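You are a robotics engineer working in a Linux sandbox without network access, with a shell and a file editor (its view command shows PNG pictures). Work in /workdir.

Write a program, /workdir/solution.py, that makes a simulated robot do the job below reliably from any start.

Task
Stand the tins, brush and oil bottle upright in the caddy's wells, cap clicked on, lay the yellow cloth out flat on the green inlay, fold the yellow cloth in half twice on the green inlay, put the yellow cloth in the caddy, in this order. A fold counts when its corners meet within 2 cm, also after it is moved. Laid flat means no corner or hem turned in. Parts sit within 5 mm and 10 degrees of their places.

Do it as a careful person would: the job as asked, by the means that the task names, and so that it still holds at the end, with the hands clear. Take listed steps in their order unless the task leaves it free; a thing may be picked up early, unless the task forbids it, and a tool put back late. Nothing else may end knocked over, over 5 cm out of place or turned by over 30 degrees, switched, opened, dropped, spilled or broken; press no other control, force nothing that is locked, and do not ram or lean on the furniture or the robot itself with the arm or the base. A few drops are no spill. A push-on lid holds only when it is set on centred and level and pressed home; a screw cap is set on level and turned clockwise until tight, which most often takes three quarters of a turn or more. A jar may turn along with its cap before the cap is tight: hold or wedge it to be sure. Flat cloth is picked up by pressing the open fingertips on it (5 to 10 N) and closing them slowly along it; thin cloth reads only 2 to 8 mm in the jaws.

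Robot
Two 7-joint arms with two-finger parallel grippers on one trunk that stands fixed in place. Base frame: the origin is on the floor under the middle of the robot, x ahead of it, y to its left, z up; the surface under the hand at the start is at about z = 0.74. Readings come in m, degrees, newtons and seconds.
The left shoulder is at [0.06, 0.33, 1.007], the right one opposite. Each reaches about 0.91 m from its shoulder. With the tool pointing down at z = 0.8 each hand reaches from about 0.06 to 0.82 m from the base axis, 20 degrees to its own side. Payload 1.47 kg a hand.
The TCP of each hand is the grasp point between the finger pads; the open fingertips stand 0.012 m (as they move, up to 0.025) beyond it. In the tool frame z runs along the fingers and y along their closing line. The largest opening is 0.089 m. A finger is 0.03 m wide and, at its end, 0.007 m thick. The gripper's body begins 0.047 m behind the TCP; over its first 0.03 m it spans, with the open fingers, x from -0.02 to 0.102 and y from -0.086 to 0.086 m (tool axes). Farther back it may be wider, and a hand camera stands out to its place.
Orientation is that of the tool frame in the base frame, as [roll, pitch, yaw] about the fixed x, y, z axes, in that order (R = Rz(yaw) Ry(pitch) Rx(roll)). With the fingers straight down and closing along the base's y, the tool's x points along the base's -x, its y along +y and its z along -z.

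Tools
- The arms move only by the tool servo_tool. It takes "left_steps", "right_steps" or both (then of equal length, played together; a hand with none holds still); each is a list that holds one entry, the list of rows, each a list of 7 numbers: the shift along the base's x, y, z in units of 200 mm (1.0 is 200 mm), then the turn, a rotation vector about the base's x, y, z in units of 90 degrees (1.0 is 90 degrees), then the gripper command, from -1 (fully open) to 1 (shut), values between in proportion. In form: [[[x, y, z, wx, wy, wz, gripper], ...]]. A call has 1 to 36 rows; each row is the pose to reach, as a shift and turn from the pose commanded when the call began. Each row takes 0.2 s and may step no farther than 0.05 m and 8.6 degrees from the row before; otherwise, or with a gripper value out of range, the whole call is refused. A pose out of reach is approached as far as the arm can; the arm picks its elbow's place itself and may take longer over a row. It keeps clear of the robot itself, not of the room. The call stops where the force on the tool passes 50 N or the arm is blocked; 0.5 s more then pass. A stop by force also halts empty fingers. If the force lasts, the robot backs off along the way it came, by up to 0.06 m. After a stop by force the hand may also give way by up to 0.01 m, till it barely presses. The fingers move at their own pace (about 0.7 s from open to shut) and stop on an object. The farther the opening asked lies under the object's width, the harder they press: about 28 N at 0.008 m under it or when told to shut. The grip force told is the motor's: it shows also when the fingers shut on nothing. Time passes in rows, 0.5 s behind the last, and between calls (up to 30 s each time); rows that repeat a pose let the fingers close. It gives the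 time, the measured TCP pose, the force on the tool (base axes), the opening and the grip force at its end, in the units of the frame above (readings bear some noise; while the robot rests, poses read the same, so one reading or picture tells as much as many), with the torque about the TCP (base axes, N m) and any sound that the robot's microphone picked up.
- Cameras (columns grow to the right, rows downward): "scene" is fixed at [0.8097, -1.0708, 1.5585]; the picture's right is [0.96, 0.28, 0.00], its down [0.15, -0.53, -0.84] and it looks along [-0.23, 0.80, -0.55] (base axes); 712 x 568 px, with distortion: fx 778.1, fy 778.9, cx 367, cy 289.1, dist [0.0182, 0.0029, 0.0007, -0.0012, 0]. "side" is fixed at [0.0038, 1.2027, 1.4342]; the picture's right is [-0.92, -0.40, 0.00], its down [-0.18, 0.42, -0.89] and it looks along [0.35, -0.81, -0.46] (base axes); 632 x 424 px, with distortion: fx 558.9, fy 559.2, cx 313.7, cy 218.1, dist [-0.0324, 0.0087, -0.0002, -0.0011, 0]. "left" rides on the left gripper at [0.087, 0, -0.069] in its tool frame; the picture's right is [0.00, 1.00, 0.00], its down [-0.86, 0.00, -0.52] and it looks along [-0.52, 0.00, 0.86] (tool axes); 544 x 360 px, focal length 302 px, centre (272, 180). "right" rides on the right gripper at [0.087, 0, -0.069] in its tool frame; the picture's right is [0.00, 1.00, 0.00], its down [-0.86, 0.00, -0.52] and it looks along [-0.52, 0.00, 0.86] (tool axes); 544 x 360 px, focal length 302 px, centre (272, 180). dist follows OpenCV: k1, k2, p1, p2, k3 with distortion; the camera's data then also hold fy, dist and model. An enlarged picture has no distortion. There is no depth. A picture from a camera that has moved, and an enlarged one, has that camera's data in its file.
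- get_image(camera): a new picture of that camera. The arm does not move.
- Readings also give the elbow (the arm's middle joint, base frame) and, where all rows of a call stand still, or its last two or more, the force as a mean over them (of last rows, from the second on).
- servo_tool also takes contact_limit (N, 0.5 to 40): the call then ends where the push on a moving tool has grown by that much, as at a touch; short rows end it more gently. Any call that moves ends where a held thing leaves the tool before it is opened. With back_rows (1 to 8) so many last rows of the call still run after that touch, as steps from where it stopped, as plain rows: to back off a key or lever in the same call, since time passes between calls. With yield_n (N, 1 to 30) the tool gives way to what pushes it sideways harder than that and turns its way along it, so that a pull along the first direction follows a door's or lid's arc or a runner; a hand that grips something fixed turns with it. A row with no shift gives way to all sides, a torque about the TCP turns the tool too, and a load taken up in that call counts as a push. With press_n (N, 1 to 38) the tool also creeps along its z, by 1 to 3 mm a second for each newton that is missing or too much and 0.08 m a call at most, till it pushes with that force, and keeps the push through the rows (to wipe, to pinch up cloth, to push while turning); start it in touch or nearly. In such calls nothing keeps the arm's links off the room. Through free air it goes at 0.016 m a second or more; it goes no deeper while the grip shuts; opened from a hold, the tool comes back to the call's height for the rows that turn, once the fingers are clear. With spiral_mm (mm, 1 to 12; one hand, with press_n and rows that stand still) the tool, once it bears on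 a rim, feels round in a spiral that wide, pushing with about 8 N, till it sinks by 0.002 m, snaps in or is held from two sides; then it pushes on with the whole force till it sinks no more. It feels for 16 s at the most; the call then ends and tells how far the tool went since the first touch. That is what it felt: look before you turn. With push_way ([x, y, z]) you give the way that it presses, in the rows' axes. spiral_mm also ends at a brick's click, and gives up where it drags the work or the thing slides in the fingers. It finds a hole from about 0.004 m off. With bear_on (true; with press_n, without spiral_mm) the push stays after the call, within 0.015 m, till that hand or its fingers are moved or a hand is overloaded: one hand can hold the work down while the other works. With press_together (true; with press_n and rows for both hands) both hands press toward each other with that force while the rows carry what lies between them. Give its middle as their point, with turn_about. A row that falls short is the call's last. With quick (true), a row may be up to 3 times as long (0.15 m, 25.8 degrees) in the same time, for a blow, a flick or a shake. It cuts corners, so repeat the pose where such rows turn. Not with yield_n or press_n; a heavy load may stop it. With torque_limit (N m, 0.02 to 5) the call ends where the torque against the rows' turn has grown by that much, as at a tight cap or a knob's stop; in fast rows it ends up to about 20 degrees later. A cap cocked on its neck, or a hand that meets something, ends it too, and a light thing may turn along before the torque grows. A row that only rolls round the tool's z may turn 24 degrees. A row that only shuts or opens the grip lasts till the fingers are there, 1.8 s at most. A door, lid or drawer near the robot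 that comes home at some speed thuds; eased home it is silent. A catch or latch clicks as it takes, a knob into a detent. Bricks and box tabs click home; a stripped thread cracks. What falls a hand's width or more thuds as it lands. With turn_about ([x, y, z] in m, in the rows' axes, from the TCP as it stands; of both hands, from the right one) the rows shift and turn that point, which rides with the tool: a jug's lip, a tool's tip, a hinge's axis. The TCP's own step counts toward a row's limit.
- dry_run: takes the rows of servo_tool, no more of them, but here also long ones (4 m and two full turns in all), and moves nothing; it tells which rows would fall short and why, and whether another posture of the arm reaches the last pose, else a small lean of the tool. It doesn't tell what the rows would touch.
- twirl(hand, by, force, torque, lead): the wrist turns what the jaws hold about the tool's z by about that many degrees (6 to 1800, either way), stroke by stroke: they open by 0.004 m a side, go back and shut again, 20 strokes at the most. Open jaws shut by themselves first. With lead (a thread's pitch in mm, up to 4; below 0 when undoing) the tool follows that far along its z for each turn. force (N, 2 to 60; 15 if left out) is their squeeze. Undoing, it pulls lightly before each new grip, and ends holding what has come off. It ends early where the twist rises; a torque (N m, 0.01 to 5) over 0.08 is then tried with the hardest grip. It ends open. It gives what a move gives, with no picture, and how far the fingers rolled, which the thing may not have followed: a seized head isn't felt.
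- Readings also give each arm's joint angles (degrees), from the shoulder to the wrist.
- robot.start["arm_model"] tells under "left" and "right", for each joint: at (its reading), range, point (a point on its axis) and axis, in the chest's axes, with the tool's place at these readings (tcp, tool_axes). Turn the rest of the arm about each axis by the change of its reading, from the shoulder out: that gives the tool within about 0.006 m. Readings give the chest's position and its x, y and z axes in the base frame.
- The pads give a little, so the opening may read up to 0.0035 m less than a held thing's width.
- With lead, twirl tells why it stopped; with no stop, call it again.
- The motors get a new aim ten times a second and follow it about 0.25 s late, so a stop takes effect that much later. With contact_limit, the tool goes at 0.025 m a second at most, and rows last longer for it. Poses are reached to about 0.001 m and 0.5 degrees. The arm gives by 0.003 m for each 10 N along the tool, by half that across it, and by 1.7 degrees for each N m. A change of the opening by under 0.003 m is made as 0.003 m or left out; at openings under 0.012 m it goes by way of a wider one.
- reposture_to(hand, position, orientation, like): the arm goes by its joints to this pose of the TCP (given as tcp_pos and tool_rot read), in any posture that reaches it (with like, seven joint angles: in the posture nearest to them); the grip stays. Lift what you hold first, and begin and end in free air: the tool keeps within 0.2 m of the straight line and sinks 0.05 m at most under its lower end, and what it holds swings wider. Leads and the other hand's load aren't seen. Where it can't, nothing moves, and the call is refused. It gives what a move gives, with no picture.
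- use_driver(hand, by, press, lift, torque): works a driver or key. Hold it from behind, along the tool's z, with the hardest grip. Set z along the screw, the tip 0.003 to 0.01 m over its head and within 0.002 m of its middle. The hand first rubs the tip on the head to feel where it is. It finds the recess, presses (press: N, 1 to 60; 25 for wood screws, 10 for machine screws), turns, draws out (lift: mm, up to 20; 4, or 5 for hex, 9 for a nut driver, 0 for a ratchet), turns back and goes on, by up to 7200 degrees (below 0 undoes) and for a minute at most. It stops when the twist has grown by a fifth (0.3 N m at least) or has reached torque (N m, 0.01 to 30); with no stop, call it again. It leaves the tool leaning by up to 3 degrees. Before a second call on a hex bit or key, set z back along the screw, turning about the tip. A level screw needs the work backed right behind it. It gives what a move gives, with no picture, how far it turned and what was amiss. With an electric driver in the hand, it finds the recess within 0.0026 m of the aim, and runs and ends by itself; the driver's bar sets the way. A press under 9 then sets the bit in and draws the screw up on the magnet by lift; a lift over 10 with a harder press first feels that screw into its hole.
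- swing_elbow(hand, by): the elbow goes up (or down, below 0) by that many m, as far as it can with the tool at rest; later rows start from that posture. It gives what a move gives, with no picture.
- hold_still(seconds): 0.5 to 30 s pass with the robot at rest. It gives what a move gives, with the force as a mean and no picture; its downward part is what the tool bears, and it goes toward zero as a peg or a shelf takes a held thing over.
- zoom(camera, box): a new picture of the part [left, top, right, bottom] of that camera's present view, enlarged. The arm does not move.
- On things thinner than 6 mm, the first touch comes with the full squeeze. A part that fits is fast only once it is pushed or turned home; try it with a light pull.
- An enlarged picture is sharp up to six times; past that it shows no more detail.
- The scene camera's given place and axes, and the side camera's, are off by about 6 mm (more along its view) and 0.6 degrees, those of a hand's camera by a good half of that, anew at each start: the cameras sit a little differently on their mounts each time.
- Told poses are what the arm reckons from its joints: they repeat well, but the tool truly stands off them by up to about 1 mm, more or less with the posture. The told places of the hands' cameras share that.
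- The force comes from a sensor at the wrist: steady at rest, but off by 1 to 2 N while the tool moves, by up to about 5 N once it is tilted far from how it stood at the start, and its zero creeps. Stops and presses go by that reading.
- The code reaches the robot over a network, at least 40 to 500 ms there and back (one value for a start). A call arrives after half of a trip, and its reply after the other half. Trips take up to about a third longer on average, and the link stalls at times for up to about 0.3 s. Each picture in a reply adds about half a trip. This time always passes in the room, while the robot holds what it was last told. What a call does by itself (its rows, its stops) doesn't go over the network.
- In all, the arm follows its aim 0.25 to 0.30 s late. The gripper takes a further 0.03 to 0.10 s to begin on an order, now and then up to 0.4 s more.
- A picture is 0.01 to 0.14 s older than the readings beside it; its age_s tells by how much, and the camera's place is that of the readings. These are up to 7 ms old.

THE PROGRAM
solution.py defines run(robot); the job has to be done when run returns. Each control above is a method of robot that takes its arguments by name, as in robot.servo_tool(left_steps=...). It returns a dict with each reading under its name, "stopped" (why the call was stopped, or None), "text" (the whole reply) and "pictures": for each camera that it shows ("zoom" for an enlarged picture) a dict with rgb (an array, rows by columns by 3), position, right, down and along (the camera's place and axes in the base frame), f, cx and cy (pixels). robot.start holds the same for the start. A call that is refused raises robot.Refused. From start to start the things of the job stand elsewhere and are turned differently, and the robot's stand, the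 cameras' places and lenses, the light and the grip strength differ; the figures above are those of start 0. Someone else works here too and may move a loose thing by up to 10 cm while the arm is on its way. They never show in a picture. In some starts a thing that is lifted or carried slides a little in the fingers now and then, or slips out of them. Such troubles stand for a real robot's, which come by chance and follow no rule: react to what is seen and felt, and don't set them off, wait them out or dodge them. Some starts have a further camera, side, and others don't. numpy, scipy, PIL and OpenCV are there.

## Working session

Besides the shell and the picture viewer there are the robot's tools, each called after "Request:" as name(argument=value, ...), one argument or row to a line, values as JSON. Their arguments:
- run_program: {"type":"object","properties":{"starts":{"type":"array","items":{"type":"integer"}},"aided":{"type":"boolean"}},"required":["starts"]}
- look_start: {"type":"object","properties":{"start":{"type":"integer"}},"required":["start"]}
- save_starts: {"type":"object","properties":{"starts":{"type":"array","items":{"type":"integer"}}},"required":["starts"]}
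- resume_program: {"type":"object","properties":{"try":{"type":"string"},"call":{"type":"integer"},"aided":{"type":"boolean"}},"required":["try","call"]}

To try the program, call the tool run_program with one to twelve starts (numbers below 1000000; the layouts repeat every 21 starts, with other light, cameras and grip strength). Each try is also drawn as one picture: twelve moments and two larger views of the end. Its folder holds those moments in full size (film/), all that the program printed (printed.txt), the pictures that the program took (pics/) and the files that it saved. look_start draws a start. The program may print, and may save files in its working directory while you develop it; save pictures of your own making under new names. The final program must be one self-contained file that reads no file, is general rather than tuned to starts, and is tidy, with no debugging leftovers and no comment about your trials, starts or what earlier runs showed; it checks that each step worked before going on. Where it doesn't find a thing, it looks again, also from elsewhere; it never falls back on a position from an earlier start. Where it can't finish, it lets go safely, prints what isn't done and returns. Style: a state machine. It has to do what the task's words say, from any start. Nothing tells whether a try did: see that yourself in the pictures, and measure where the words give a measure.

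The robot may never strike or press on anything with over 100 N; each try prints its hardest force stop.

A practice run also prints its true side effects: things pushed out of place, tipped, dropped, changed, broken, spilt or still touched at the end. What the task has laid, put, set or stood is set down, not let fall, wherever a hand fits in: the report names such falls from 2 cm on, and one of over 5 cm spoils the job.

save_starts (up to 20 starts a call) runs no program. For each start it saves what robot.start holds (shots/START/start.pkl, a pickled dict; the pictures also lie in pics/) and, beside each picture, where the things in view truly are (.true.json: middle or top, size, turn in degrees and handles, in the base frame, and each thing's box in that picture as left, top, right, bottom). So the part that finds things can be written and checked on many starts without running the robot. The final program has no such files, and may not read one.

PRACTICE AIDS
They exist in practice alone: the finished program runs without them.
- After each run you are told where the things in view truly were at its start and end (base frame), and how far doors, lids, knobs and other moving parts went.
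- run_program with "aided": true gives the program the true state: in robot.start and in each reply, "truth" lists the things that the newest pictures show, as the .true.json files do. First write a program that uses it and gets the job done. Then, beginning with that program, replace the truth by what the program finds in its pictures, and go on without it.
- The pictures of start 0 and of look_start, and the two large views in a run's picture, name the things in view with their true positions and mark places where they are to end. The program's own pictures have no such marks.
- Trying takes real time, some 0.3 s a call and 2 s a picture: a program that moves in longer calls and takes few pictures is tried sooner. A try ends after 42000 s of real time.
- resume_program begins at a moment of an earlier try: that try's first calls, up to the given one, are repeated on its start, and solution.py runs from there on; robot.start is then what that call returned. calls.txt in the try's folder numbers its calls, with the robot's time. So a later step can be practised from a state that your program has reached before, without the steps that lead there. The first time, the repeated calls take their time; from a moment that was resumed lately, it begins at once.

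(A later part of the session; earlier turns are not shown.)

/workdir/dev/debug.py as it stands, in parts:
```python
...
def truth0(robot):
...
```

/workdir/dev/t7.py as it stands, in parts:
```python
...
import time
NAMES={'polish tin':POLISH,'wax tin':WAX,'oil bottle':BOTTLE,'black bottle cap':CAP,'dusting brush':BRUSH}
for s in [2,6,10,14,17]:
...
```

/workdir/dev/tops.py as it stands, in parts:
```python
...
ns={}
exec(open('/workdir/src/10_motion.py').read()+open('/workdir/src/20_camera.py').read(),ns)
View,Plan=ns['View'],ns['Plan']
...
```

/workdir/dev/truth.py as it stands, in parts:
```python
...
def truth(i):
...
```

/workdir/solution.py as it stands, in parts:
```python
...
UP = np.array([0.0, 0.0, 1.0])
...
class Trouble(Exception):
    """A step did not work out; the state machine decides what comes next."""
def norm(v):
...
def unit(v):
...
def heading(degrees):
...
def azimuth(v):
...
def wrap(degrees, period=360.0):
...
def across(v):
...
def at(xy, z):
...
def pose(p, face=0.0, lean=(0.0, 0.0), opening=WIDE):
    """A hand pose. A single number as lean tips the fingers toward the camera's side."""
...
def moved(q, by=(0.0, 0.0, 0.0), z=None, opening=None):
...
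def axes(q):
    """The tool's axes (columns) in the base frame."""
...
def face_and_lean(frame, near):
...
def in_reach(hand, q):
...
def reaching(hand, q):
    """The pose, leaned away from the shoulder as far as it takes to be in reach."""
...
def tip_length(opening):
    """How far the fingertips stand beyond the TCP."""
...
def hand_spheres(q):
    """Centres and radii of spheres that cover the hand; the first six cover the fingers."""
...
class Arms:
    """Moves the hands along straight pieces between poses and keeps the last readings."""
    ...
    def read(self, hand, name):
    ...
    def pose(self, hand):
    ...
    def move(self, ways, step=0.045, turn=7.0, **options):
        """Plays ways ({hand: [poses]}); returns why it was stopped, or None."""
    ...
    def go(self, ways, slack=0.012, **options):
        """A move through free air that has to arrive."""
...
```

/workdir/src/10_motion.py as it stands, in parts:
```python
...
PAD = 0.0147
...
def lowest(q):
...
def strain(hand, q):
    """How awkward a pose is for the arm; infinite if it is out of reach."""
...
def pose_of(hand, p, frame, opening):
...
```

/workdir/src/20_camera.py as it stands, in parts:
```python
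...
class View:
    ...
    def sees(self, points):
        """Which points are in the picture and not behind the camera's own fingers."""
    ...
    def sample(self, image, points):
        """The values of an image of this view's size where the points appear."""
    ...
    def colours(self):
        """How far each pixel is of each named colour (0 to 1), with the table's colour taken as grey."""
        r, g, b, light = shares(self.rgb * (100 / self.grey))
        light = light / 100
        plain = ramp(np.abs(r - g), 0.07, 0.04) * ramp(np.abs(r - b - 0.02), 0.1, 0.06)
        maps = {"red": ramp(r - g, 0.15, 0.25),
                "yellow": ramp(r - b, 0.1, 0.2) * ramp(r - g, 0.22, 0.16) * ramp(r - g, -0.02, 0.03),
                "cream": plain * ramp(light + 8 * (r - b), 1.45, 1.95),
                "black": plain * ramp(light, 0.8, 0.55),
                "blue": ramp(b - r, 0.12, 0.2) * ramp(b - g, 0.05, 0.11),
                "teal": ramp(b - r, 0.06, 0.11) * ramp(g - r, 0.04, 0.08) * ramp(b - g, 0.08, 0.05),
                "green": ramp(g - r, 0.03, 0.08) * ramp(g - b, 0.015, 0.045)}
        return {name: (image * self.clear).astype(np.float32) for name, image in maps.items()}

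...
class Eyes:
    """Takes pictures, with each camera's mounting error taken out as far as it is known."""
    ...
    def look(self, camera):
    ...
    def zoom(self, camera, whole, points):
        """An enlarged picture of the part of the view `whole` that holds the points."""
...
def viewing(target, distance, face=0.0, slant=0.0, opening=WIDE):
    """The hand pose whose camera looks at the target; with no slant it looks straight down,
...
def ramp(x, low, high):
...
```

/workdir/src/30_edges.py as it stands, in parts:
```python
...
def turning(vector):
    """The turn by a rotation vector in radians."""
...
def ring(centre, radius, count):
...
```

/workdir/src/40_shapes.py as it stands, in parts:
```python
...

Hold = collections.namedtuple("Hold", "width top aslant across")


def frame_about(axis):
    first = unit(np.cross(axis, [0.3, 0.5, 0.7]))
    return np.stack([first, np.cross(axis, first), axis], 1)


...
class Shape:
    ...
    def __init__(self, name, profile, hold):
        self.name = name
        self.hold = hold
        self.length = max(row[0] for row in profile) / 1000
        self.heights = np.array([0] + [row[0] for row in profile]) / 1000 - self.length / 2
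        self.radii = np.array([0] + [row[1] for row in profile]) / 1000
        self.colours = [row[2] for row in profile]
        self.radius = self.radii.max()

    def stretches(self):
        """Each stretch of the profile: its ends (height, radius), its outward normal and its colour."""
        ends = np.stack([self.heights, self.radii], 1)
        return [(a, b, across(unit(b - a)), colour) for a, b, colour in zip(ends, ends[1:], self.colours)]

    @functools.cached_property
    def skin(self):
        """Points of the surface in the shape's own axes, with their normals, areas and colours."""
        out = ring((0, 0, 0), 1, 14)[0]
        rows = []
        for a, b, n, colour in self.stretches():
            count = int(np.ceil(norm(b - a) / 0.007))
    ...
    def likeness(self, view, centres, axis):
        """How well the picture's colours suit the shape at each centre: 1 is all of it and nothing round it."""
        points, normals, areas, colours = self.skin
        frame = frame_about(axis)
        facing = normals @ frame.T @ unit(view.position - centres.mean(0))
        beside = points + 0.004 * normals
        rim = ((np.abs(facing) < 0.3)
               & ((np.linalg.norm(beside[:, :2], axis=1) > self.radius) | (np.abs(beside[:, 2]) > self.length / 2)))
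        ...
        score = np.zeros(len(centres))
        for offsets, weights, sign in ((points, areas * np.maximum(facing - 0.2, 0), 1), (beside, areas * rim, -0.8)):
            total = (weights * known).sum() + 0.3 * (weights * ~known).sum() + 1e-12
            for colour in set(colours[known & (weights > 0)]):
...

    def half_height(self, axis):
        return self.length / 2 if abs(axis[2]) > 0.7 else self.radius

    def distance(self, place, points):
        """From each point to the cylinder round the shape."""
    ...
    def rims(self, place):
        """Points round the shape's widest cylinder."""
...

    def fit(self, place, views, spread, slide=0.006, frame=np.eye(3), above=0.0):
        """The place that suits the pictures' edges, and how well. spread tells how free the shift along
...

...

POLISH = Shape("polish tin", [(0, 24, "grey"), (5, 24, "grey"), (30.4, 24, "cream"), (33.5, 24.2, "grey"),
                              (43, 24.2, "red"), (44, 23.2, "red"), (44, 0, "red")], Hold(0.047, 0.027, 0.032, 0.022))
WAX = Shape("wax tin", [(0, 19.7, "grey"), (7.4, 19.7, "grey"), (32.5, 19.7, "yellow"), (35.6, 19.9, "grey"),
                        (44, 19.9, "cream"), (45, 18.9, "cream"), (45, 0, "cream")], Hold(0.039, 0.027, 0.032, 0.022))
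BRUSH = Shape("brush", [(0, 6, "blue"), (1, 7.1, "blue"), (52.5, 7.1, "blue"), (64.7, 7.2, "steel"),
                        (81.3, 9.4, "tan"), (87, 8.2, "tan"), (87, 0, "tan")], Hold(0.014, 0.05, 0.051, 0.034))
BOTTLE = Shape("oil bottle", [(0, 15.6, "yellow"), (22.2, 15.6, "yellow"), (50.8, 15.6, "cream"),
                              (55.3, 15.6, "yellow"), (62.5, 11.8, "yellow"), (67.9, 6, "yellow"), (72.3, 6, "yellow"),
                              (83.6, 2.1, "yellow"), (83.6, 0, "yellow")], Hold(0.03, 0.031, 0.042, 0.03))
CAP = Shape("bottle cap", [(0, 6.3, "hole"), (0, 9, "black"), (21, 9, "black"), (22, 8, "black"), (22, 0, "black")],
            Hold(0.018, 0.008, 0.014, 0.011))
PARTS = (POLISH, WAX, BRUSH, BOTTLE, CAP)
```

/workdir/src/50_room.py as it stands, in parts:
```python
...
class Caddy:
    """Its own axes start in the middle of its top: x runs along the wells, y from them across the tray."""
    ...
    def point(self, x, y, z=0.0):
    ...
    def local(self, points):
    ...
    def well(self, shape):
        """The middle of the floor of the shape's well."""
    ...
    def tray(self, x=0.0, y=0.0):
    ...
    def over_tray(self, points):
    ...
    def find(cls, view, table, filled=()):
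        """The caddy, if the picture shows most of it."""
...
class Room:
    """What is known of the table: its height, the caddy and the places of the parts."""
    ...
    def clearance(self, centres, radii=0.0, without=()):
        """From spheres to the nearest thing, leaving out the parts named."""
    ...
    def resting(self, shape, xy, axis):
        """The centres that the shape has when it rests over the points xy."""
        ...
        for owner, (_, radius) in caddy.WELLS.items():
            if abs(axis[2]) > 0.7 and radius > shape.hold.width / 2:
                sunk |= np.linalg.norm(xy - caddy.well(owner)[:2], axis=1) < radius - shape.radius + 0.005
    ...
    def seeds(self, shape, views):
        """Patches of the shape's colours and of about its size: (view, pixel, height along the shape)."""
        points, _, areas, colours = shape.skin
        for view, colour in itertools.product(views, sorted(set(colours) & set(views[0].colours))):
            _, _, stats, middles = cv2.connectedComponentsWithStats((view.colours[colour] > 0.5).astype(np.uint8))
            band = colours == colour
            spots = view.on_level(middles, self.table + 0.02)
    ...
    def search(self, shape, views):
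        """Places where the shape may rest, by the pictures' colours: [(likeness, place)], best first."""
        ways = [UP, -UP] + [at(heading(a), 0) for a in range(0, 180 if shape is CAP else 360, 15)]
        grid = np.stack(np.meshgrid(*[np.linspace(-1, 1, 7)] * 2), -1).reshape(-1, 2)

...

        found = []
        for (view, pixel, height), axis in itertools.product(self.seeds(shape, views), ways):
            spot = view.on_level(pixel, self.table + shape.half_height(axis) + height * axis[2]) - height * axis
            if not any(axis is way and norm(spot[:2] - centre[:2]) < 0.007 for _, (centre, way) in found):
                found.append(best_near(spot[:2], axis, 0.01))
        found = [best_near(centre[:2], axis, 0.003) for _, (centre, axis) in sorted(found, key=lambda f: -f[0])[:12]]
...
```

```bash
cd /workdir; python3 - <<'EOF'
p='/workdir/src/20_camera.py'; s=open(p).read()
s=s.replace('''                "black": plain * ramp(light, 0.8, 0.55),
''','''                "black": plain * ramp(light, 0.75, 0.5),
                "steel": plain * ramp(light, 0.5, 0.8),
                "tan": ramp(r - b, 0.05, 0.1) * ramp(r - b, 0.28, 0.22) * ramp(r - g, 0.0, 0.03),
''')
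open(p,'w').write(s)
p='/workdir/src/40_shapes.py'; s=open(p).read()
s=s.replace("0.3 * (weights * ~known).sum()","0.6 * (weights * ~known).sum()")
s=s.replace('''        self.radius = self.radii.max()
''','''        self.radius = self.radii.max()
        ends = list(zip(self.heights, self.radii))
        self.lying_height, self.lying_rise = max(((r * t - u * s) / (t - s), (u - r) / (t - s))
                                                 for s, r in ends if s < 0 for t, u in ends if t > 0)

    def lying(self, yaw):
        """The axis when the shape lies on its side with its top toward the yaw."""
        return unit(at(heading(yaw), self.lying_rise))

    def resting_axes(self):
        standing = [UP] if self.length > 2 * self.hold.width else [UP, -UP]
        return standing + [self.lying(yaw) for yaw in range(0, 360, 15)]
''')
s=s.replace("return self.length / 2 if abs(axis[2]) > 0.7 else self.radius","return self.length / 2 if standing(axis) else self.lying_height")
s=s.replace("        standing = [UP] if","        on_end = [UP] if").replace("return standing + [self.lying","return on_end + [self.lying")
s=s.replace('''def frame_about(axis):''','''def standing(axis):
    return abs(axis[2]) > 0.7


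def frame_about(axis):''',1)
s=s.replace('''    def fit(self, place, views, spread, slide=0.006, frame=np.eye(3), above=0.0):''','''    def fit(self, place, views, spread=RESTING, slide=0.006, frame=np.eye(3), above=0.0):''')
s=s.replace('''Hold = collections.namedtuple("Hold", "width top aslant across")
''','''Hold = collections.namedtuple("Hold", "width top aslant across")
RESTING = (0.01, 0.01, 0.0002, 0.001, 0.001, 0.25)
LOOSE = (0.01, 0.01, 0.01, 0.2, 0.2, 0.2)
''')
open(p,'w').write(s)
p='/workdir/src/50_room.py'; s=open(p).read()
s=s.replace("if abs(axis[2]) > 0.7 and radius","if standing(axis) and radius")
s=s.replace("        ways = [UP, -UP] + [at(heading(a), 0) for a in range(0, 180 if shape is CAP else 360, 15)]\n","")
s=s.replace("itertools.product(self.seeds(shape, views), ways)","itertools.product(self.seeds(shape, views), shape.resting_axes())")
s=s.replace('''        for view, colour in itertools.product(views, sorted(set(colours) & set(views[0].colours))):
            _, _, stats, middles = cv2.connectedComponentsWithStats((view.colours[colour] > 0.5).astype(np.uint8))
''','''        keys = sorted(set(colours) & {"red", "cream", "yellow", "blue", "black"})
        for view, colour, least in itertools.product(views, keys, (0.4, 0.9)):
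            _, _, stats, middles = cv2.connectedComponentsWithStats((view.colours[colour] > least).astype(np.uint8))
''')
s=s.replace('''        found = []
        for (view, pixel, height), axis in''','''        found, tried = [], collections.defaultdict(list)
        for (view, pixel, height), axis in''')
s=s.replace('''            if not any(axis is way and norm(spot[:2] - centre[:2]) < 0.007 for _, (centre, way) in found):
''','''            if all(norm(spot - other) > 0.005 for other in tried[tuple(axis)]):
                tried[tuple(axis)].append(spot)
''')
s=s.replace("[:12]]","[:16]]")
open(p,'w').write(s)
EOF
cat > src/60_grips.py <<'EOF'


# ----------------------------------------------------------------------------
# Planning how a part is taken, carried and put
# ----------------------------------------------------------------------------

Route = collections.namedtuple("Route", "take way put start goal")


def grip_pose(shape, place, style, side, opening):
    """The right hand's pose that holds the shape. style is (height on the shape, angle of the fingers from
    its axis, side of the camera); side is the direction from the axis in which the hand stands."""
    (centre, axis), (height, angle, flip) = place, style
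    c, s = heading(angle)
    z, x = -c * axis - s * side, s * axis - c * side
    past = PAD if s < 0.01 else min(shape.hold.width / 2 - 0.0015, 0.012)
    corner = centre + (height - shape.length / 2) * axis - past * side
    p = corner - PAD * np.sign(90 - angle) * x - tip_length(shape.hold.width) * z
    return pose_of("right", p, np.stack([flip * x, np.cross(z, flip * x), z], 1), opening)


def stances(room, shape, place, style, openings):
    """The poses of a style that are in reach and clear of the room, with their costs, cheapest first."""
    axis = place[1]
    sides = [at(heading(a), 0) for a in range(0, 360, 15)] if standing(axis) else [UP]
    found = []
    for side in sides:
        for rank, opening in enumerate(openings):
            q = grip_pose(shape, place, style, unit(side - (side @ axis) * axis), opening)
            cost = strain("right", q) + strain("right", moved(q, 0.05 * UP))
            if norm(q[4:6]) > 75 or cost == np.inf:
                break
            centres, radii = hand_spheres(q)
            near = min(room.clearance(centres + lift * UP, radii, [shape]) for lift in (0.006, 0.02, 0.04))
            if near > 0.003 and room.clearance(centres, radii, [shape]) > 0.0005:
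                found.append((cost + 0.5 * rank + 300 * max(0, 0.007 - near), q))
    return sorted(found, key=lambda f: f[0])[:8]


def grips(room, shape, start, goal):
    """Pairs of poses that take the shape at the start and put it at the goal, with costs, cheapest first."""
    hold, found = shape.hold, []
    styles = [(hold.top, 0), (hold.across, 90), (shape.length - hold.top, 180)]
    if room.caddy.over_tray(start[0]):
        styles += [(hold.aslant, a) for a in (33, 38, 43, 48)] + [(shape.length - hold.aslant, 135)]
    widths = [hold.width + more for more in (0.022, 0.013)]
    for (height, angle), flip in itertools.product(styles, (1, -1)):
        takes = stances(room, shape, start, (height, angle, flip), widths)
        puts = stances(room, shape, goal, (height, angle, flip), [hold.width + 0.012]) if takes else []
        found += [(a + b + abs(take[3] - put[3]) / 200 + abs(take[3]) / 400, take, put)
                  for (a, take), (b, put) in itertools.product(takes, puts)]
    return sorted(found, key=lambda f: f[0])


def carrying_way(room, shape, start, take, put, mouth):
    """The lowest clear way from above the pose `take` to above `put`, where the part's foot is over `mouth`."""
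    take, put = moved(take, opening=shape.hold.width), moved(put, opening=shape.hold.width)
    held = (shape.rims(start) - take[:3]) @ axes(take)

    def lifted(q, foot):
        return moved(q, UP * max(0.01, foot - (q[:3] + held @ axes(q).T)[:, 2].min()))

    def clear(a, b):
        count = int(max(norm(a[:3] - b[:3]) / 0.008, norm(a[3:6] - b[3:6]) / 6)) + 2
        for q in np.linspace(a, b, count):
            if (room.clearance(q[:3] + held @ axes(q).T, 0, [shape]) < 0.0065
                    or room.clearance(*hand_spheres(q), [shape]) < 0.0065):
                return False
        return True

    aside = at(across(unit(put[:2] - take[:2])), 0)
    for extra in (0, 0.012, 0.025, 0.045, 0.07, 0.09):
        level = room.caddy.top[2] + 0.009 + extra
        first, last = lifted(take, level), lifted(put, max(level, mouth + 0.009))
        if not (clear(first, first) and clear(last, last)):
            continue
        if clear(first, last):
            return [first, last]
        for off, share in itertools.product((0, 0.05, -0.05, 0.1, -0.1), (0.7, 0.4, 1.0, 0.0)):
            via = moved(first + share * (last - first), off * aside, z=last[2] if share > 0.5 else None)
            if in_reach("right", via) and clear(first, via) and clear(via, last):
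                return [first, via, via, last]
    return None


def stopovers(room, shape, goal):
    """Places in the tray from which the shape may go on to its goal, the most useful first."""
    found = []
    for x, axis in itertools.product((-0.06, 0.0, 0.06), [UP] + [shape.lying(yaw) for yaw in range(0, 360, 30)]):
        place = (room.caddy.tray(x) + shape.half_height(axis) * UP, axis)
        steady = not standing(axis) or shape.hold.width > 0.02
        if steady and room.clearance(shape.rims(place) + 0.02 * UP, 0, [shape]) > 0.012:
            onward = grips(room, shape, place, goal)
            found.append((onward[0][0] + abs(x) if onward else 20 + abs(x), place))
    return sorted(found, key=lambda f: f[0])
EOF
cat > src/65_stower.py <<'EOF'


# ----------------------------------------------------------------------------
# Finding, taking and putting the parts with the right hand
# ----------------------------------------------------------------------------

class Stower:
    LOOKOUTS = (((0.55, -0.27), 90), ((0.47, -0.2), 0), ((0.42, -0.33), -90),
                ((0.5, 0.0), 60), ((0.72, -0.3), 0), ((0.7, 0.0), 20))

    def __init__(self, arms, eyes, room):
        self.arms, self.eyes, self.room = arms, eyes, room
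        self.stowed = []

    # Moving and looking

    def travel(self, goal):
        """Takes the empty hand to a pose, over the top of everything on the table."""
        def raised(q):
            return moved(q, UP * max(0, self.room.table + 0.11 - lowest(q)))

        start = self.arms.pose("right")
        first, last = raised(start), raised(goal)
        count = int(np.ceil(max(norm(last[:3] - first[:3]) / 0.13, norm(last[3:6] - first[3:6]) / 40, 1)))
        way = [first, first] if first[2] > start[2] + 0.005 else []
        way += [raised(q) for q in np.linspace(first, last, count + 1)[1:]]
        self.arms.go({"right": way + ([last, goal] if last[2] > goal[2] else [])})

    def view_of(self, target, distance, slant=0.0, faces=range(-135, 136, 15)):
        """Goes to the handiest pose that looks at the target and takes a picture; None if there is none."""
        now = self.arms.pose("right")
        options = [viewing(target, distance, wrap(face), slant) for face in faces]
        options = [(strain("right", q) + abs(q[3] - now[3]) / 400 + abs(q[3]) / 300, q) for q in options]
        for cost, q in sorted(options, key=lambda o: o[0])[:2]:
            if cost < np.inf:
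                q[2] += max(0, self.room.table + 0.105 - lowest(q))
                try:
                    self.travel(q)
                except Trouble:
                    continue
                return self.eyes.look("right")
        return None

    def lookout(self, k):
        xy, face = self.LOOKOUTS[k % len(self.LOOKOUTS)]
        return self.view_of(at(xy, self.room.table), 0.48, 0, (face, face / 2))

    def close_up(self, view, shape, place):
        return self.eyes.zoom("right", view, place[0] + (shape.rims(place) - place[0]) * (1 + 0.012 / shape.length * 2))

    # The caddy and the camera

    def find_caddy(self):
        for k in range(len(self.LOOKOUTS)):
            view = self.lookout(k)
            caddy = view and Caddy.find(view, self.room.table, self.stowed)
            if caddy:
                self.room.caddy = caddy
                self.note_stowed()
                return view
        raise Trouble("the caddy was not found")

    def calibrate(self, first):
        """Learns the table's colour, its height and the camera's mounting error from views of the caddy."""
        caddy = self.room.caddy
        around = np.array([caddy.point(x, y, -caddy.HEIGHT) for x in (-0.2, -0.17, -0.145, 0.145, 0.17, 0.2)
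                           for y in np.linspace(-0.12, 0.12, 13)])
        self.eyes.grey["right"] = np.median(first.sample(first.rgb, around[first.sees(around)]), axis=0)
        views = [self.view_of(caddy.point(0, -0.07), 0.27, slant, faces)
                 for slant, faces in ((31, (130, 110)), (0, (0,)), (31, (-130, -110)))]
        caddy, share, correction = caddy.fit([first] + [v for v in views if v], 0.014, self.stowed, calibrate=True)
        if share < 0.6 or sum(v is not None for v in views) < 2:
            raise Trouble("the views of the caddy do not agree")
        self.eyes.correction["right"] = correction
        self.room.caddy, self.room.table = caddy, caddy.top[2] - caddy.HEIGHT

    def follow_caddy(self, view):
        """Brings the caddy's place up to date from a picture; False if it is not where it was."""
        caddy, share, _ = self.room.caddy.fit([view], 0.004, self.stowed)
        log('   caddy', np.round((caddy.top - self.room.caddy.top) * 1000, 1), round(caddy.yaw - self.room.caddy.yaw, 2), round(share, 2))
        if share > 0.45:
            self.room.caddy = caddy
        return share > 0.45

    def note_stowed(self):
        for shape in self.stowed:
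            self.room.places[shape] = self.goal(shape)

    def goal(self, shape):
        if shape is CAP:
            centre, _ = self.room.places[BOTTLE]
            return centre + UP * (CAP_SEAT - BOTTLE.length / 2 + CAP.length / 2), UP
        return self.room.caddy.well(shape) + UP * shape.length / 2, UP

    # The parts

    def survey(self, wanted):
        """Looks over the table from more and more places until the wanted parts are made out."""
        views, loose = [], [shape for shape in PARTS if shape not in self.stowed]
        for k in range(len(self.LOOKOUTS)):
            view = self.lookout(k)
            if view is None:
                continue
            views = views[-1:] + [view]
            self.room.caddy = (k == 0 and self.stowed and self.moved_caddy(view)) or self.room.caddy
            if len(views) < 2:
                continue
            for shape in list(loose):
                found = [f for f in self.room.search(shape, views) if not self.is_taken(shape, f[1])]
                log('   survey', k, shape.name, [(round(f[0], 2), np.round(f[1][0], 3).tolist()) for f in found[:1]])
                if found and found[0][0] > 0.5:
                    self.room.places[shape] = found[0][1]
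                    loose.remove(shape)
                else:
                    self.room.places.pop(shape, None)
            if not set(wanted) & set(loose):
                return
        raise Trouble("not found: " + ", ".join(shape.name for shape in loose if shape in wanted))

    def moved_caddy(self, view):
        caddy = Caddy.find(view, self.room.table, self.stowed)
        return caddy if caddy and norm(caddy.top - self.room.caddy.top) > 0.004 else None

    def is_taken(self, shape, place):
        """Whether a supposed place lies in another part, or is just the dark of an empty well."""
        wells = [self.room.caddy.well(owner) for owner in Caddy.WELLS] if shape is CAP else []
        return (any(other.distance(p, place[0]) < 0 for other, p in self.room.places.items() if other is not shape)
                or any(norm((well - place[0])[:2]) < 0.012 for well in wells))

    def locate(self, shape):
        """Measures a part's place from close above; False if it is not about where it was last seen."""
        guess = self.room.places[shape][0]
        for _ in range(2):
            view = self.view_of(guess, 0.23)
            found = [f for f in self.room.search(shape, [view]) if not self.is_taken(shape, f[1])] if view else []
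            if not found or found[0][0] < 0.4:
                return False
            best, (centre, _) = max(found, key=lambda f: f[0] - 0.5 * norm(f[1][0] - guess))
            if norm((centre - guess)[:2]) < 0.035:
                break
            guess = centre
        found = [f for f in found if f[0] > best - 0.35 and norm(f[1][0] - centre) < 0.045]
        close = self.eyes.zoom("right", view, centre + (shape.length / 2 + 0.018) * np.vstack([np.eye(3), -np.eye(3)]))
        fits = [(*shape.fit(place, [close]), likeness) for likeness, place in found]
        place, share, _ = max(fits, key=lambda f: f[1] + 0.4 * f[2])
        log('   locate', shape.name, np.round(place[0], 4), np.round(place[1], 2), round(share, 2), round(_, 2)); logtruth(shape, place)
        if share < 0.5:
            return False
        self.room.places[shape] = self.open_end_down(place, close) if shape is CAP else place
        return self.others_in_place(view, shape)

    def others_in_place(self, view, shape):
        """Whether the loose parts that the picture shows are still where they were."""
        for other, (centre, axis) in self.room.places.items():
            tall = other.half_height(axis) > 0.012
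            if other is not shape and other not in self.stowed and tall and view.sees(other.rims((centre, axis))).all():
                likeness = other.likeness(view, centre[None], axis)[0]
                log('   other', other.name, round(likeness, 2))
                if likeness < 0.15:
                    return False
        return True

    def open_end_down(self, place, top_view):
        """The cap's place with its axis from the open end to the closed one, found by looking into its ends."""
        centre, axis = place

        def hollowness(view, end):
            (middle, way), share = CAP.fit((centre, -end), [view], RESTING, 0.003)
            face, light = middle - way * CAP.length / 2, view.rgb.astype(np.float32).mean(-1) + 2
            inner, rim = (np.median(view.sample(light, face + ring((0, 0, 0), r, 24)[0] @ frame_about(way).T))
                          for r in (0.004, 0.0077))
            log('   hollow', np.round(end, 2), round(inner / rim, 2), round(share, 2))
            return (0.8 - inner / rim) * (share > 0.4)

        if standing(axis):
            return centre, -UP if hollowness(top_view, UP) > 0 else UP
        evidence = CAP.fit(place, [top_view])[1] - CAP.fit((centre, -axis), [top_view])[1]
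        log('   chamfer', round(evidence, 2))
        evidence *= 0.5
        for sign in (1, -1):
            end = -sign * axis
            view = self.view_of(centre, 0.25, 55, azimuth(end) + np.array([0, 20, -20]))
            if view:
                evidence += sign * hollowness(self.close_up(view, CAP, place), end)
        return centre, axis if evidence > 0 else -axis

    def route(self, shape):
        """How the part gets to its goal, or first into the tray, lying or standing so that it can go on."""
        room, start, goal = self.room, self.room.places[shape], self.goal(shape)

        def ways_to(place, mouth):
            for _, take, put in grips(room, shape, start, place)[:6]:
                way = carrying_way(room, shape, start, take, put, mouth)
                if way and self.arms.can_follow("right", [way[0], take] + way + [put]):
                    return Route(take, way, put, start, place)
            return None

        mouth = room.places[BOTTLE][0][2] + BOTTLE.length / 2 if shape is CAP else room.caddy.top[2]
        route = ways_to(goal, mouth)
        if route is None:
            stops = [(cost + options[0][0], place) for cost, place in stopovers(room, shape, goal)
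                     for options in [grips(room, shape, start, place)] if options]
            for _, place in sorted(stops, key=lambda s: s[0])[:6]:
                route = route or ways_to(place, room.caddy.top[2])
        if route is None:
            raise Trouble(f"no way was found to carry the {shape.name}")
        log('   route', shape.name, 'take', np.round(route.take, 3).tolist(), 'put', np.round(route.put, 3).tolist(), 'way z', [round(q[2], 3) for q in route.way], np.round(route.goal[1], 2))
        return route

    def holds(self, shape):
        return -0.005 < self.arms.width("right") - shape.hold.width < 0.004 and self.arms.read("right", "finger_force") > 4

    def pick(self, shape, route):
        """Takes the part after a last look at it; returns its place in the tool's axes."""
        arms = self.arms
        top = shape.rims(route.start)[:, 2].max()
        self.travel(moved(route.take, UP * (top + 0.016 - lowest(route.take))))
        close = self.close_up(self.eyes.look("right"), shape, route.start)
        place, share = shape.fit(route.start, [close], above=self.hidden_below(route.start))
        off = at((place[0] - route.start[0])[:2], 0)
        log('   hover', np.round(off * 1000, 1), round(np.degrees(np.arccos(min(1, place[1] @ route.start[1]))), 1), round(share, 2))
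        if share < 0.4 or place[1] @ route.start[1] < 0.99:
            raise Trouble(f"the {shape.name} has moved")
        off *= 0.5 if norm(off) < 0.0025 else 1
        take = moved(route.take, off)
        arms.move({"right": [moved(arms.pose("right"), off), take]}, step=0.005, contact_limit=5)
        if arms.pose("right")[2] > take[2] + 0.003:
            raise Trouble(f"the fingers met something at the {shape.name}")
        squeeze = shape.hold.width - (0.005 if shape is BOTTLE else 0.008)
        arms.move({"right": [moved(take, opening=squeeze)] * 2})
        if not self.holds(shape):
            raise Trouble(f"the jaws missed the {shape.name}")
        del self.room.places[shape]
        frame = arms.frame("right")
        return (route.start[0] + off - arms.read("right", "tcp_pos")) @ frame, route.start[1] @ frame

    def hidden_below(self, place):
        caddy = self.room.caddy
        in_block = (np.abs(caddy.local(place[0])[:2]) < caddy.HALF).all() and not caddy.over_tray(place[0])
        return caddy.top[2] if in_block else 0.0

    def carry(self, shape, way):
        squeeze = self.arms.opening["right"]
        way = [moved(q, opening=squeeze) for q in way]
        self.arms.go({"right": way[:1] * 2 + way[1:]}, step=0.025, turn=6)
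        if not self.holds(shape):
            raise Trouble(f"the {shape.name} has slipped out")

    def held_place(self, held):
        frame = self.arms.frame("right")
        return self.arms.read("right", "tcp_pos") + frame @ held[0], frame @ held[1]

    def regard_held(self, shape, held, view):
        """The part's place in the tool's axes as the picture shows it now."""
        frame, place = self.arms.frame("right"), self.held_place(held)
        close = self.close_up(view, shape, place)
        seen, share = shape.fit(place, [close], (0.004, 0.0002, 0.006, 0.002, 0.12, 0.002), 0.008, frame)
        shift, tilt = seen[0] - place[0], np.degrees(np.arccos(min(1, seen[1] @ place[1])))
        log('   held', np.round(shift @ frame * 1000, 1), round(tilt, 1), round(share, 2)); logtruth(shape, place); logtruth(shape, seen)
        if share < 0.5 or (norm(shift) < 0.002 and tilt < 3):
            return held
        return (seen[0] - self.arms.read("right", "tcp_pos")) @ frame, seen[1] @ frame

    def pose_for(self, held, goal):
        """The pose near the present one that has the held part at the goal."""
        now, (_, axis) = self.arms.pose("right"), self.held_place(held)
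        frame = turning(np.cross(axis, goal[1])) @ self.arms.frame("right")
        face, lean = face_and_lean(frame, now[3])
        return pose(goal[0] - frame @ held[0], face, lean, now[6])

    def lower(self, put):
        """Goes down to a pose until the part bears; returns how far above the pose it came to rest."""
        arms = self.arms
        over = moved(put, z=arms.pose("right")[2])
        arms.move({"right": [over]}, step=0.005)
        arms.move({"right": [moved(put, -0.0015 * UP)]}, step=0.004, contact_limit=4)
        return arms.pose("right")[2] - put[2]

    def put(self, shape, held, goal, snug):
        """Lowers the held part onto the goal; into a snug seat it feels its way if it lands on the rim."""
        put = self.pose_for(held, goal)
        short = self.lower(put)
        log('   put short', round(short * 1000, 1))
        for width in (4, 7):
            if snug and short > 0.006 and self.holds(shape):
                self.arms.move({"right": [self.arms.pose("right")] * 2}, press_n=8, push_way=[0, 0, -1], spiral_mm=width)
                if self.arms.pose("right")[2] - put[2] < short - 0.0015:
                    self.lower(moved(self.arms.pose("right"), z=put[2]))
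                short = self.arms.pose("right")[2] - put[2]
                log('   spiral short', round(short * 1000, 1))
        return short

    def let_go(self, shape):
        arms = self.arms
        here = moved(arms.pose("right"), opening=shape.hold.width + 0.012)
        arms.move({"right": [here, here]})
        arms.go({"right": [moved(here, 0.012 * UP), moved(here, UP * max(0.02, self.room.table + 0.11 - lowest(here)))]},
                step=0.02)


CAP_SEAT = 0.066
EOF
cat > dev/e6.py <<'EOF'

NAMES={POLISH:'polish tin',WAX:'wax tin',BOTTLE:'oil bottle',CAP:'black bottle cap',BRUSH:'dusting brush'}
def logtruth(shape,place):
    t=TRUTH.get(NAMES[shape])
    if t: log('      vs truth',np.round((place[0]-t['centre'])*1000,1),'truth',t['centre'],t['yaw'],t['tilt'])
def run(robot):
    A=Arms(robot); E=Eyes(A); R=Room(); S=Stower(A,E,R); truth0(robot)
    A.go({'left':[pose([0.36,0.38,1.08],0)],'right':[viewing([0.5,-0.27,0.74],0.48,90)]})
    S.calibrate(S.find_caddy()); log('CAL',R.caddy.top,R.caddy.yaw,E.correction,E.grey)
    S.survey([POLISH,WAX,BOTTLE])
    for shape in PARTS:
        for attempt in range(4):
            log('=====',shape.name)
            try:
                if shape not in R.places: S.survey([shape])
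                if not S.locate(shape):
                    S.survey([shape]); continue
                route=S.route(shape)
                held=S.pick(shape,route)
                S.carry(shape,route.way)
                v=E.look('right'); S.follow_caddy(v); held=S.regard_held(shape,held,v)
                final=not R.caddy.over_tray(route.goal[0])
                goal=S.goal(shape) if final else route.goal
                short=S.put(shape,held,goal,final and shape is not CAP)
                if shape is CAP and final:
                    E.look('right'); logtruth(CAP,goal)
                S.let_go(shape); R.places[shape]=goal
                if final:
                    S.stowed.append(shape)
                    v=S.view_of(goal[0],0.24,35); z=S.close_up(v,shape,goal)
                    pl,sh=shape.fit(goal,[z],(0.003,0.003,0.0002,0.05,0.05,0.05),above=R.caddy.top[2]); log('   CHECK',np.round((pl[0]-goal[0])*1000,1),np.round(pl[1],3),sh); logtruth(shape,pl)
                    if shape is BOTTLE: R.places[shape]=pl
                    break
            except Trouble as e:
                log('TROUBLE',e); print('trouble',e)
                A.shift('right',opening=0.07); A.shift('right',(0,0,0.08))
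    c=R.places[BOTTLE][0]; q=reaching('right',pose([c[0],c[1],R.table+0.005+0.095+0.025+0.012],0,0,0)); q[:2]-=axes(q)[:2,2]*0.025
    S.travel(q); A.move({'right':[moved(q,-0.03*UP)]},step=0.003,contact_limit=3)
    E.look('right'); logtruth(CAP,(c,UP))
    for F in (10,20,36):
        A.move({'right':[A.pose('right')]*8},press_n=F,push_way=[0,0,-1]); log(A.readings['text'][-300:])
    A.shift('right',(0,0,0.05)); E.look('right'); logtruth(CAP,(c,UP))
    print(int(_time.time()-_T0))
EOF
cat > dev/mk.sh <<'EOF'
#!/bin/bash
cd /workdir; cat src/*.py dev/debug.py "$@" > solution.py; python3 -c "import ast;ast.parse(open('solution.py').read())"
EOF
chmod +x dev/mk.sh; dev/mk.sh dev/e6.py; python3 dev/t7.py | grep -v "polish\|wax"
cat > dev/t8.py <<'EOF'
exec(open('/workdir/dev/env.py').read())
import time
log=print
NAMES={'polish tin':POLISH,'wax tin':WAX,'dusting brush':BRUSH,'oil bottle':BOTTLE,'black bottle cap':CAP}
class FA:
    def can_follow(s,*a): return True
for s in range(0,21,int(sys.argv[1])):
    T=truth(s); R=Room(); R.caddy=Caddy(T['caddy']['centre'][:2]+[0.766],0); S=Stower(FA(),None,R)
    for n,sh in NAMES.items():
        if n not in T: continue
        t=T[n]; ax=UP if t['tilt']<10 else sh.lying(t['yaw']+180*(sh is CAP)); R.places[sh]=(R.resting(sh,np.array([t['centre'][:2]]),ax)[0],ax)
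    print('START',s,R.caddy.top)
    for sh in PARTS:
        if sh not in R.places: continue
        for k in range(3):
            t=time.time()
            try: r=S.route(sh)
            except Trouble as e: print('!!!!!!!!',e); break
            R.places[sh]=r.goal
            if time.time()-t>3: print('     time',time.time()-t)
            if not R.caddy.over_tray(r.goal[0]): break
EOF
time python3 dev/t8.py 5
```

```text
2 [123. 118. 120.] [ 0.6946 -0.2781  0.766 ] -0.08547539457526954 [0.698, -0.27, 0.753] 0.16591310501098633
   oil bo 0.66 [-2. -1. -0.] [0. 0. 1.]  wrong 0.41 [0.6776 0.0298 0.7556] 0.7s
   oil bo 0.90 [-1. -0. -0.] [0. 0. 1.]  wrong 0.41 [ 0.5196 -0.3313  0.7556] 0.2s
   black  0.71 [-2.  1.  0.] [-0.87  0.5   0.  ] -21.0  0.2s
   black  0.75 [-3.  2.  0.] [-0.87 -0.5   0.  ] -21.0  0.1s
   dustin 0.80 [-1. -0.  0.] [1.   0.   0.03] -3.0 wrong 0.48 [ 0.4901 -0.0924  0.7483] 0.1s
   dustin 0.92 [-0.  0.  0.] [1.   0.   0.03] -3.0 wrong 0.55 [ 0.4886 -0.0915  0.7483] 0.1s
6 [134. 131. 130.] [ 0.6477 -0.3207  0.766 ] 0.3496658235735325 [0.648, -0.32, 0.753] 0.13801956176757812
   oil bo 0.68 [ 1.  2. -0.] [0. 0. 1.]  wrong 0.36 [ 0.4731 -0.446   0.7556] 0.9s
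   oil bo 0.92 [ 0.  0. -0.] [0. 0. 1.]  wrong 0.41 [ 0.4744 -0.4461  0.7556] 0.3s
   black  0.61 [4. 3. 0.] [-0.26 -0.97  0.  ] -175.0  0.3s
   black  0.90 [ 1. -0.  0.] [-0.26 -0.97  0.  ] -175.0  0.1s
   dustin 0.74 [0. 1. 0.] [0.97 0.26 0.03] 16.0 wrong 0.45 [ 0.5305 -0.0953  0.7483] 0.1s
   dustin 0.97 [-1. -0.  0.] [0.97 0.26 0.03] 16.0 wrong 0.55 [ 0.5311 -0.095   0.7483] 0.1s
10 [101.  99. 102.] [ 0.5515 -0.3174  0.766 ] 0.1081286054046552 [0.548, -0.32, 0.753] 0.14213013648986816
   oil bo 0.57 [ 1.  1. -0.] [0. 0. 1.]  wrong 0.33 [ 0.3485 -0.3672  0.7556] 1.0s
   oil bo 0.87 [ 0.  1. -0.] [0. 0. 1.]  wrong 0.40 [ 0.3538 -0.3728  0.7556] 0.2s
   black  0.47 [-33. 247.   0.] [0.71 0.71 0.  ] 115.0 wrong 0.47 [ 0.2795 -0.193   0.749 ] 0.1s
   black  0.92 [ 1. -1.  0.] [-0.5   0.87  0.  ] 115.0  0.1s
   dustin 0.78 [0. 1. 0.] [0.87 0.5  0.03] 34.0 wrong 0.47 [ 0.3661 -0.0857  0.7483] 0.1s
   dustin 0.94 [-1.  2.  0.] [0.87 0.5  0.03] 34.0 wrong 0.56 [ 0.3641 -0.0858  0.7483] 0.1s
14 [80. 81. 82.] [ 0.598 -0.271  0.766] -0.006332808336563912 [0.598, -0.271, 0.753] 0.13773727416992188
   oil bo 0.68 [ 0. -0. -0.] [0. 0. 1.]  wrong 0.33 [ 0.3966 -0.3561  0.7556] 0.6s
   oil bo 0.95 [-1.  1. -0.] [0. 0. 1.]  wrong 0.41 [ 0.3934 -0.3487  0.7556] 0.3s
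   black  0.70 [ 0. -6.  0.] [1. 0. 0.] -164.0  0.3s
   black  0.75 [ 2. -6.  2.] [0. 0. 1.] -164.0  0.1s
   dustin 0.66 [-1. -0.  0.] [ 0.97 -0.26  0.03] -14.0 wrong 0.47 [0.3685 0.0115 0.7483] 0.1s
   dustin 0.96 [1. 0. 0.] [ 0.97 -0.26  0.03] -14.0 wrong 0.64 [0.3687 0.012  0.7483] 0.1s
17 [118. 119. 116.] [ 0.5499 -0.2698  0.766 ] 0.15876368618602352 [0.548, -0.27, 0.753] 0.10430121421813965
   oil bo 0.66 [-2. -1. -0.] [0. 0. 1.]  wrong 0.33 [ 0.3412 -0.3822  0.7556] 0.6s
   oil bo 0.94 [-1. -0. -0.] [0. 0. 1.]  wrong 0.37 [ 0.6212 -0.0709  0.7556] 0.2s
   black  0.77 [-2. -2.  0.] [0. 1. 0.] -89.0  0.2s
   black  0.94 [-1. -3.  0.] [0. 1. 0.] -89.0  0.1s
   dustin 0.79 [-4. -1.  0.] [0.87 0.5  0.03] 27.0 wrong 0.46 [ 0.3662 -0.0799  0.7483] 0.2s
   dustin 0.94 [-2. -1.  0.] [0.87 0.5  0.03] 27.0 wrong 0.56 [ 0.366  -0.0803  0.7483] 0.1s
START 0 [ 0.648 -0.27   0.766]
   route polish tin take [0.441, -0.191, 0.79, -0.0, -0.0, -0.0, 0.069] put [0.559, -0.368, 0.795, -0.0, -0.0, -0.0, 0.059] way z [np.float64(0.825), np.float64(0.825), np.float64(0.825), np.float64(0.825)] [0. 0. 1.]
   route wax tin take [0.433, -0.266, 0.791, -30.0, 0.0, -0.0, 0.061] put [0.628, -0.368, 0.796, -30.0, 0.0, -0.0, 0.051] way z [np.float64(0.826), np.float64(0.826), np.float64(0.826), np.float64(0.826)] [0. 0. 1.]
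   route brush take [0.471, -0.006, 0.768, 17.0, 1.569, 0.48, 0.036] put [0.648, -0.227, 0.773, -90.0, -0.0, -1.641, 0.026] way z [np.float64(0.805), np.float64(0.805)] [-0.   -1.    0.03]
     time 3.2267401218414307
   route brush take [0.648, -0.25, 0.777, 90.0, 0.0, 40.359, 0.036] put [0.735, -0.348, 0.802, 120.0, 24.0, -41.569, 0.026] way z [np.float64(0.821), np.float64(0.844)] [0. 0. 1.]
   route oil bottle take [0.434, -0.341, 0.796, -0.0, -0.0, -0.0, 0.052] put [0.69, -0.368, 0.801, -0.0, -0.0, -0.0, 0.042] way z [np.float64(0.831), np.float64(0.831), np.float64(0.831), np.float64(0.831)] [0. 0. 1.]
!!!!!!!! no way was found to carry the bottle cap
START 5 [ 0.698 -0.32   0.766]
   route polish tin take [0.492, -0.244, 0.79, 0.0, -0.0, -0.0, 0.069] put [0.609, -0.418, 0.795, 0.0, -0.0, -0.0, 0.059] way z [np.float64(0.825), np.float64(0.825), np.float64(0.825), np.float64(0.825)] [0. 0. 1.]
   route wax tin take [0.459, -0.33, 0.791, 0.0, -0.0, -0.0, 0.061] put [0.678, -0.418, 0.796, 0.0, -0.0, -0.0, 0.051] way z [np.float64(0.851), np.float64(0.851), np.float64(0.851), np.float64(0.851)] [0. 0. 1.]
   route brush take [0.492, -0.15, 0.768, 35.0, 1.344, 0.941, 0.036] put [0.638, -0.298, 0.773, 90.0, 0.0, 1.641, 0.026] way z [np.float64(0.805), np.float64(0.805)] [0.   1.   0.03]
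   route brush take [0.638, -0.275, 0.777, 90.0, -0.0, -40.359, 0.036] put [0.78, -0.434, 0.802, 45.0, 33.941, 33.941, 0.026] way z [np.float64(0.821), np.float64(0.844), np.float64(0.844), np.float64(0.844)] [0. 0. 1.]
   route oil bottle take [0.525, -0.349, 0.796, 0.0, -0.0, -0.0, 0.052] put [0.74, -0.418, 0.801, -0.0, -0.0, -0.0, 0.042] way z [np.float64(0.831), np.float64(0.831), np.float64(0.831), np.float64(0.831)] [0. 0. 1.]
   route bottle cap take [0.504, -0.458, 0.766, -20.0, -0.0, 0.0, 0.04] put [0.698, -0.288, 0.771, -30.0, -0.0, 0.0, 0.03] way z [np.float64(0.801), np.float64(0.801), np.float64(0.801), np.float64(0.801)] [ 0.87 -0.5   0.  ]
   route bottle cap take [0.689, -0.282, 0.775, -30.0, 38.971, -22.5, 0.04] put [0.689, -0.282, 0.775, -30.0, 38.971, -22.5, 0.03] way z [np.float64(0.804), np.float64(0.804)] [ 0.87 -0.5   0.  ]
     time 3.276827335357666
   route bottle cap take [0.689, -0.282, 0.775, -30.0, 38.971, -22.5, 0.04] put [0.689, -0.282, 0.775, -30.0, 38.971, -22.5, 0.03] way z [np.float64(0.804), np.float64(0.804)] [ 0.87 -0.5   0.  ]
     time 3.11296010017395
START 10 [ 0.548 -0.32   0.766]
   route polish tin take [0.365, -0.255, 0.79, -0.0, -0.0, -0.0, 0.069] put [0.459, -0.418, 0.795, 0.0, -0.0, -0.0, 0.059] way z [np.float64(0.825), np.float64(0.825)] [0. 0. 1.]
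   route wax tin take [0.352, -0.366, 0.791, -0.0, -0.0, -0.0, 0.061] put [0.528, -0.418, 0.796, 0.0, -0.0, -0.0, 0.051] way z [np.float64(0.826), np.float64(0.826), np.float64(0.826), np.float64(0.826)] [0. 0. 1.]
   route brush take [0.388, -0.074, 0.768, 34.0, 1.36, 0.917, 0.036] put [0.548, -0.277, 0.773, -90.0, -0.0, -1.641, 0.026] way z [np.float64(0.805), np.float64(0.805)] [-0.   -1.    0.03]
     time 4.826326370239258
   route brush take [0.548, -0.3, 0.777, 90.0, 0.0, 40.359, 0.036] put [0.646, -0.395, 0.802, 90.0, -0.0, -48.0, 0.026] way z [np.float64(0.821), np.float64(0.844)] [0. 0. 1.]
   route oil bottle take [0.304, -0.251, 0.796, -0.0, 0.0, -0.0, 0.052] put [0.59, -0.418, 0.801, -0.0, 0.0, -0.0, 0.042] way z [np.float64(0.831), np.float64(0.831), np.float64(0.831), np.float64(0.831)] [0. 0. 1.]
   route bottle cap take [0.313, -0.44, 0.766, -65.0, -0.0, 0.0, 0.04] put [0.548, -0.288, 0.771, -60.0, -0.0, 0.0, 0.03] way z [np.float64(0.801), np.float64(0.801)] [ 0.5  -0.87  0.  ]
     time 4.121405363082886
   route bottle cap take [0.543, -0.279, 0.775, -60.0, 22.5, -38.971, 0.04] put [0.543, -0.279, 0.775, -60.0, 22.5, -38.971, 0.03] way z [np.float64(0.805), np.float64(0.805)] [ 0.5  -0.87  0.  ]
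     time 4.442925453186035
   route bottle cap take [0.543, -0.279, 0.775, -60.0, 22.5, -38.971, 0.04] put [0.543, -0.279, 0.775, -60.0, 22.5, -38.971, 0.03] way z [np.float64(0.805), np.float64(0.805)] [ 0.5  -0.87  0.  ]
     time 4.755741119384766
START 15 [ 0.698 -0.22   0.766]
   route polish tin take [0.492, -0.148, 0.79, 0.0, -0.0, -0.0, 0.069] put [0.609, -0.318, 0.795, -0.0, -0.0, -0.0, 0.059] way z [np.float64(0.825), np.float64(0.825), np.float64(0.825), np.float64(0.825)] [0. 0. 1.]
   route wax tin take [0.476, -0.256, 0.791, 0.0, 0.0, -0.0, 0.061] put [0.678, -0.318, 0.796, -0.0, 0.0, -0.0, 0.051] way z [np.float64(0.826), np.float64(0.826), np.float64(0.826), np.float64(0.826)] [0. 0. 1.]
   route brush take [0.604, -0.022, 0.768, -13.0, 1.599, -0.369, 0.036] put [0.638, -0.177, 0.773, -90.0, -0.0, -1.641, 0.026] way z [np.float64(0.805), np.float64(0.805)] [-0.   -1.    0.03]
   route brush take [0.638, -0.2, 0.777, 90.0, 0.0, 40.359, 0.036] put [0.785, -0.298, 0.802, 120.0, 24.0, -41.569, 0.026] way z [np.float64(0.821), np.float64(0.844)] [0. 0. 1.]
   route oil bottle take [0.539, -0.287, 0.796, -0.0, 0.0, -0.0, 0.052] put [0.74, -0.318, 0.801, -0.0, 0.0, -0.0, 0.042] way z [np.float64(0.831), np.float64(0.831), np.float64(0.831), np.float64(0.831)] [0. 0. 1.]
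   route bottle cap take [0.487, -0.362, 0.766, 34.0, -0.0, -0.0, 0.04] put [0.638, -0.188, 0.771, 30.0, -0.0, -0.0, 0.03] way z [np.float64(0.801), np.float64(0.801)] [0.87 0.5  0.  ]
   route bottle cap take [0.629, -0.193, 0.775, 30.0, 38.971, 22.5, 0.04] put [0.689, -0.193, 0.775, 30.0, 38.971, 22.5, 0.03] way z [np.float64(0.804), np.float64(0.804)] [0.87 0.5  0.  ]
   route bottle cap take [0.689, -0.193, 0.775, 30.0, 38.971, 22.5, 0.04] put [0.689, -0.193, 0.775, 30.0, 38.971, 22.5, 0.03] way z [np.float64(0.804), np.float64(0.804)] [0.87 0.5  0.  ]
START 20 [ 0.548 -0.27   0.766]
   route polish tin take [0.336, -0.2, 0.79, -0.0, -0.0, -0.0, 0.069] put [0.459, -0.368, 0.795, -0.0, -0.0, -0.0, 0.059] way z [np.float64(0.825), np.float64(0.825), np.float64(0.825), np.float64(0.825)] [0. 0. 1.]
   route wax tin take [0.317, -0.286, 0.791, 0.0, -0.0, -0.0, 0.061] put [0.528, -0.368, 0.796, 0.0, -0.0, -0.0, 0.051] way z [np.float64(0.838), np.float64(0.838), np.float64(0.838), np.float64(0.838)] [0. 0. 1.]
   route brush take [0.459, -0.078, 0.768, -9.0, 1.62, -0.257, 0.036] put [0.548, -0.227, 0.773, -90.0, -0.0, -1.641, 0.026] way z [np.float64(0.805), np.float64(0.805)] [-0.   -1.    0.03]
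   route brush take [0.548, -0.25, 0.777, 90.0, 0.0, 40.359, 0.036] put [0.646, -0.345, 0.802, 90.0, -0.0, -48.0, 0.026] way z [np.float64(0.821), np.float64(0.844)] [0. 0. 1.]
   route oil bottle take [0.387, -0.314, 0.796, -0.0, 0.0, -0.0, 0.052] put [0.59, -0.368, 0.801, -0.0, 0.0, -0.0, 0.042] way z [np.float64(0.831), np.float64(0.831), np.float64(0.831), np.float64(0.831)] [0. 0. 1.]
   route bottle cap take [0.307, -0.386, 0.766, -88.0, -0.0, 0.0, 0.04] put [0.548, -0.238, 0.771, -90.0, 0.0, 0.0, 0.03] way z [np.float64(0.801), np.float64(0.801)] [-0. -1.  0.]
     time 3.198972702026367
   route bottle cap take [0.548, -0.238, 0.771, 90.0, 0.0, 0.0, 0.04] put [0.548, -0.238, 0.771, 90.0, 0.0, 0.0, 0.03] way z [np.float64(0.801), np.float64(0.801)] [-0. -1.  0.]
     time 3.6497035026550293
   route bottle cap take [0.548, -0.238, 0.771, 90.0, 0.0, 0.0, 0.04] put [0.548, -0.238, 0.771, 90.0, 0.0, 0.0, 0.03] way z [np.float64(0.801), np.float64(0.801)] [-0. -1.  0.]
     time 4.889277219772339
real	1m4.548s
user	1m4.618s
sys	0m0.072s
```

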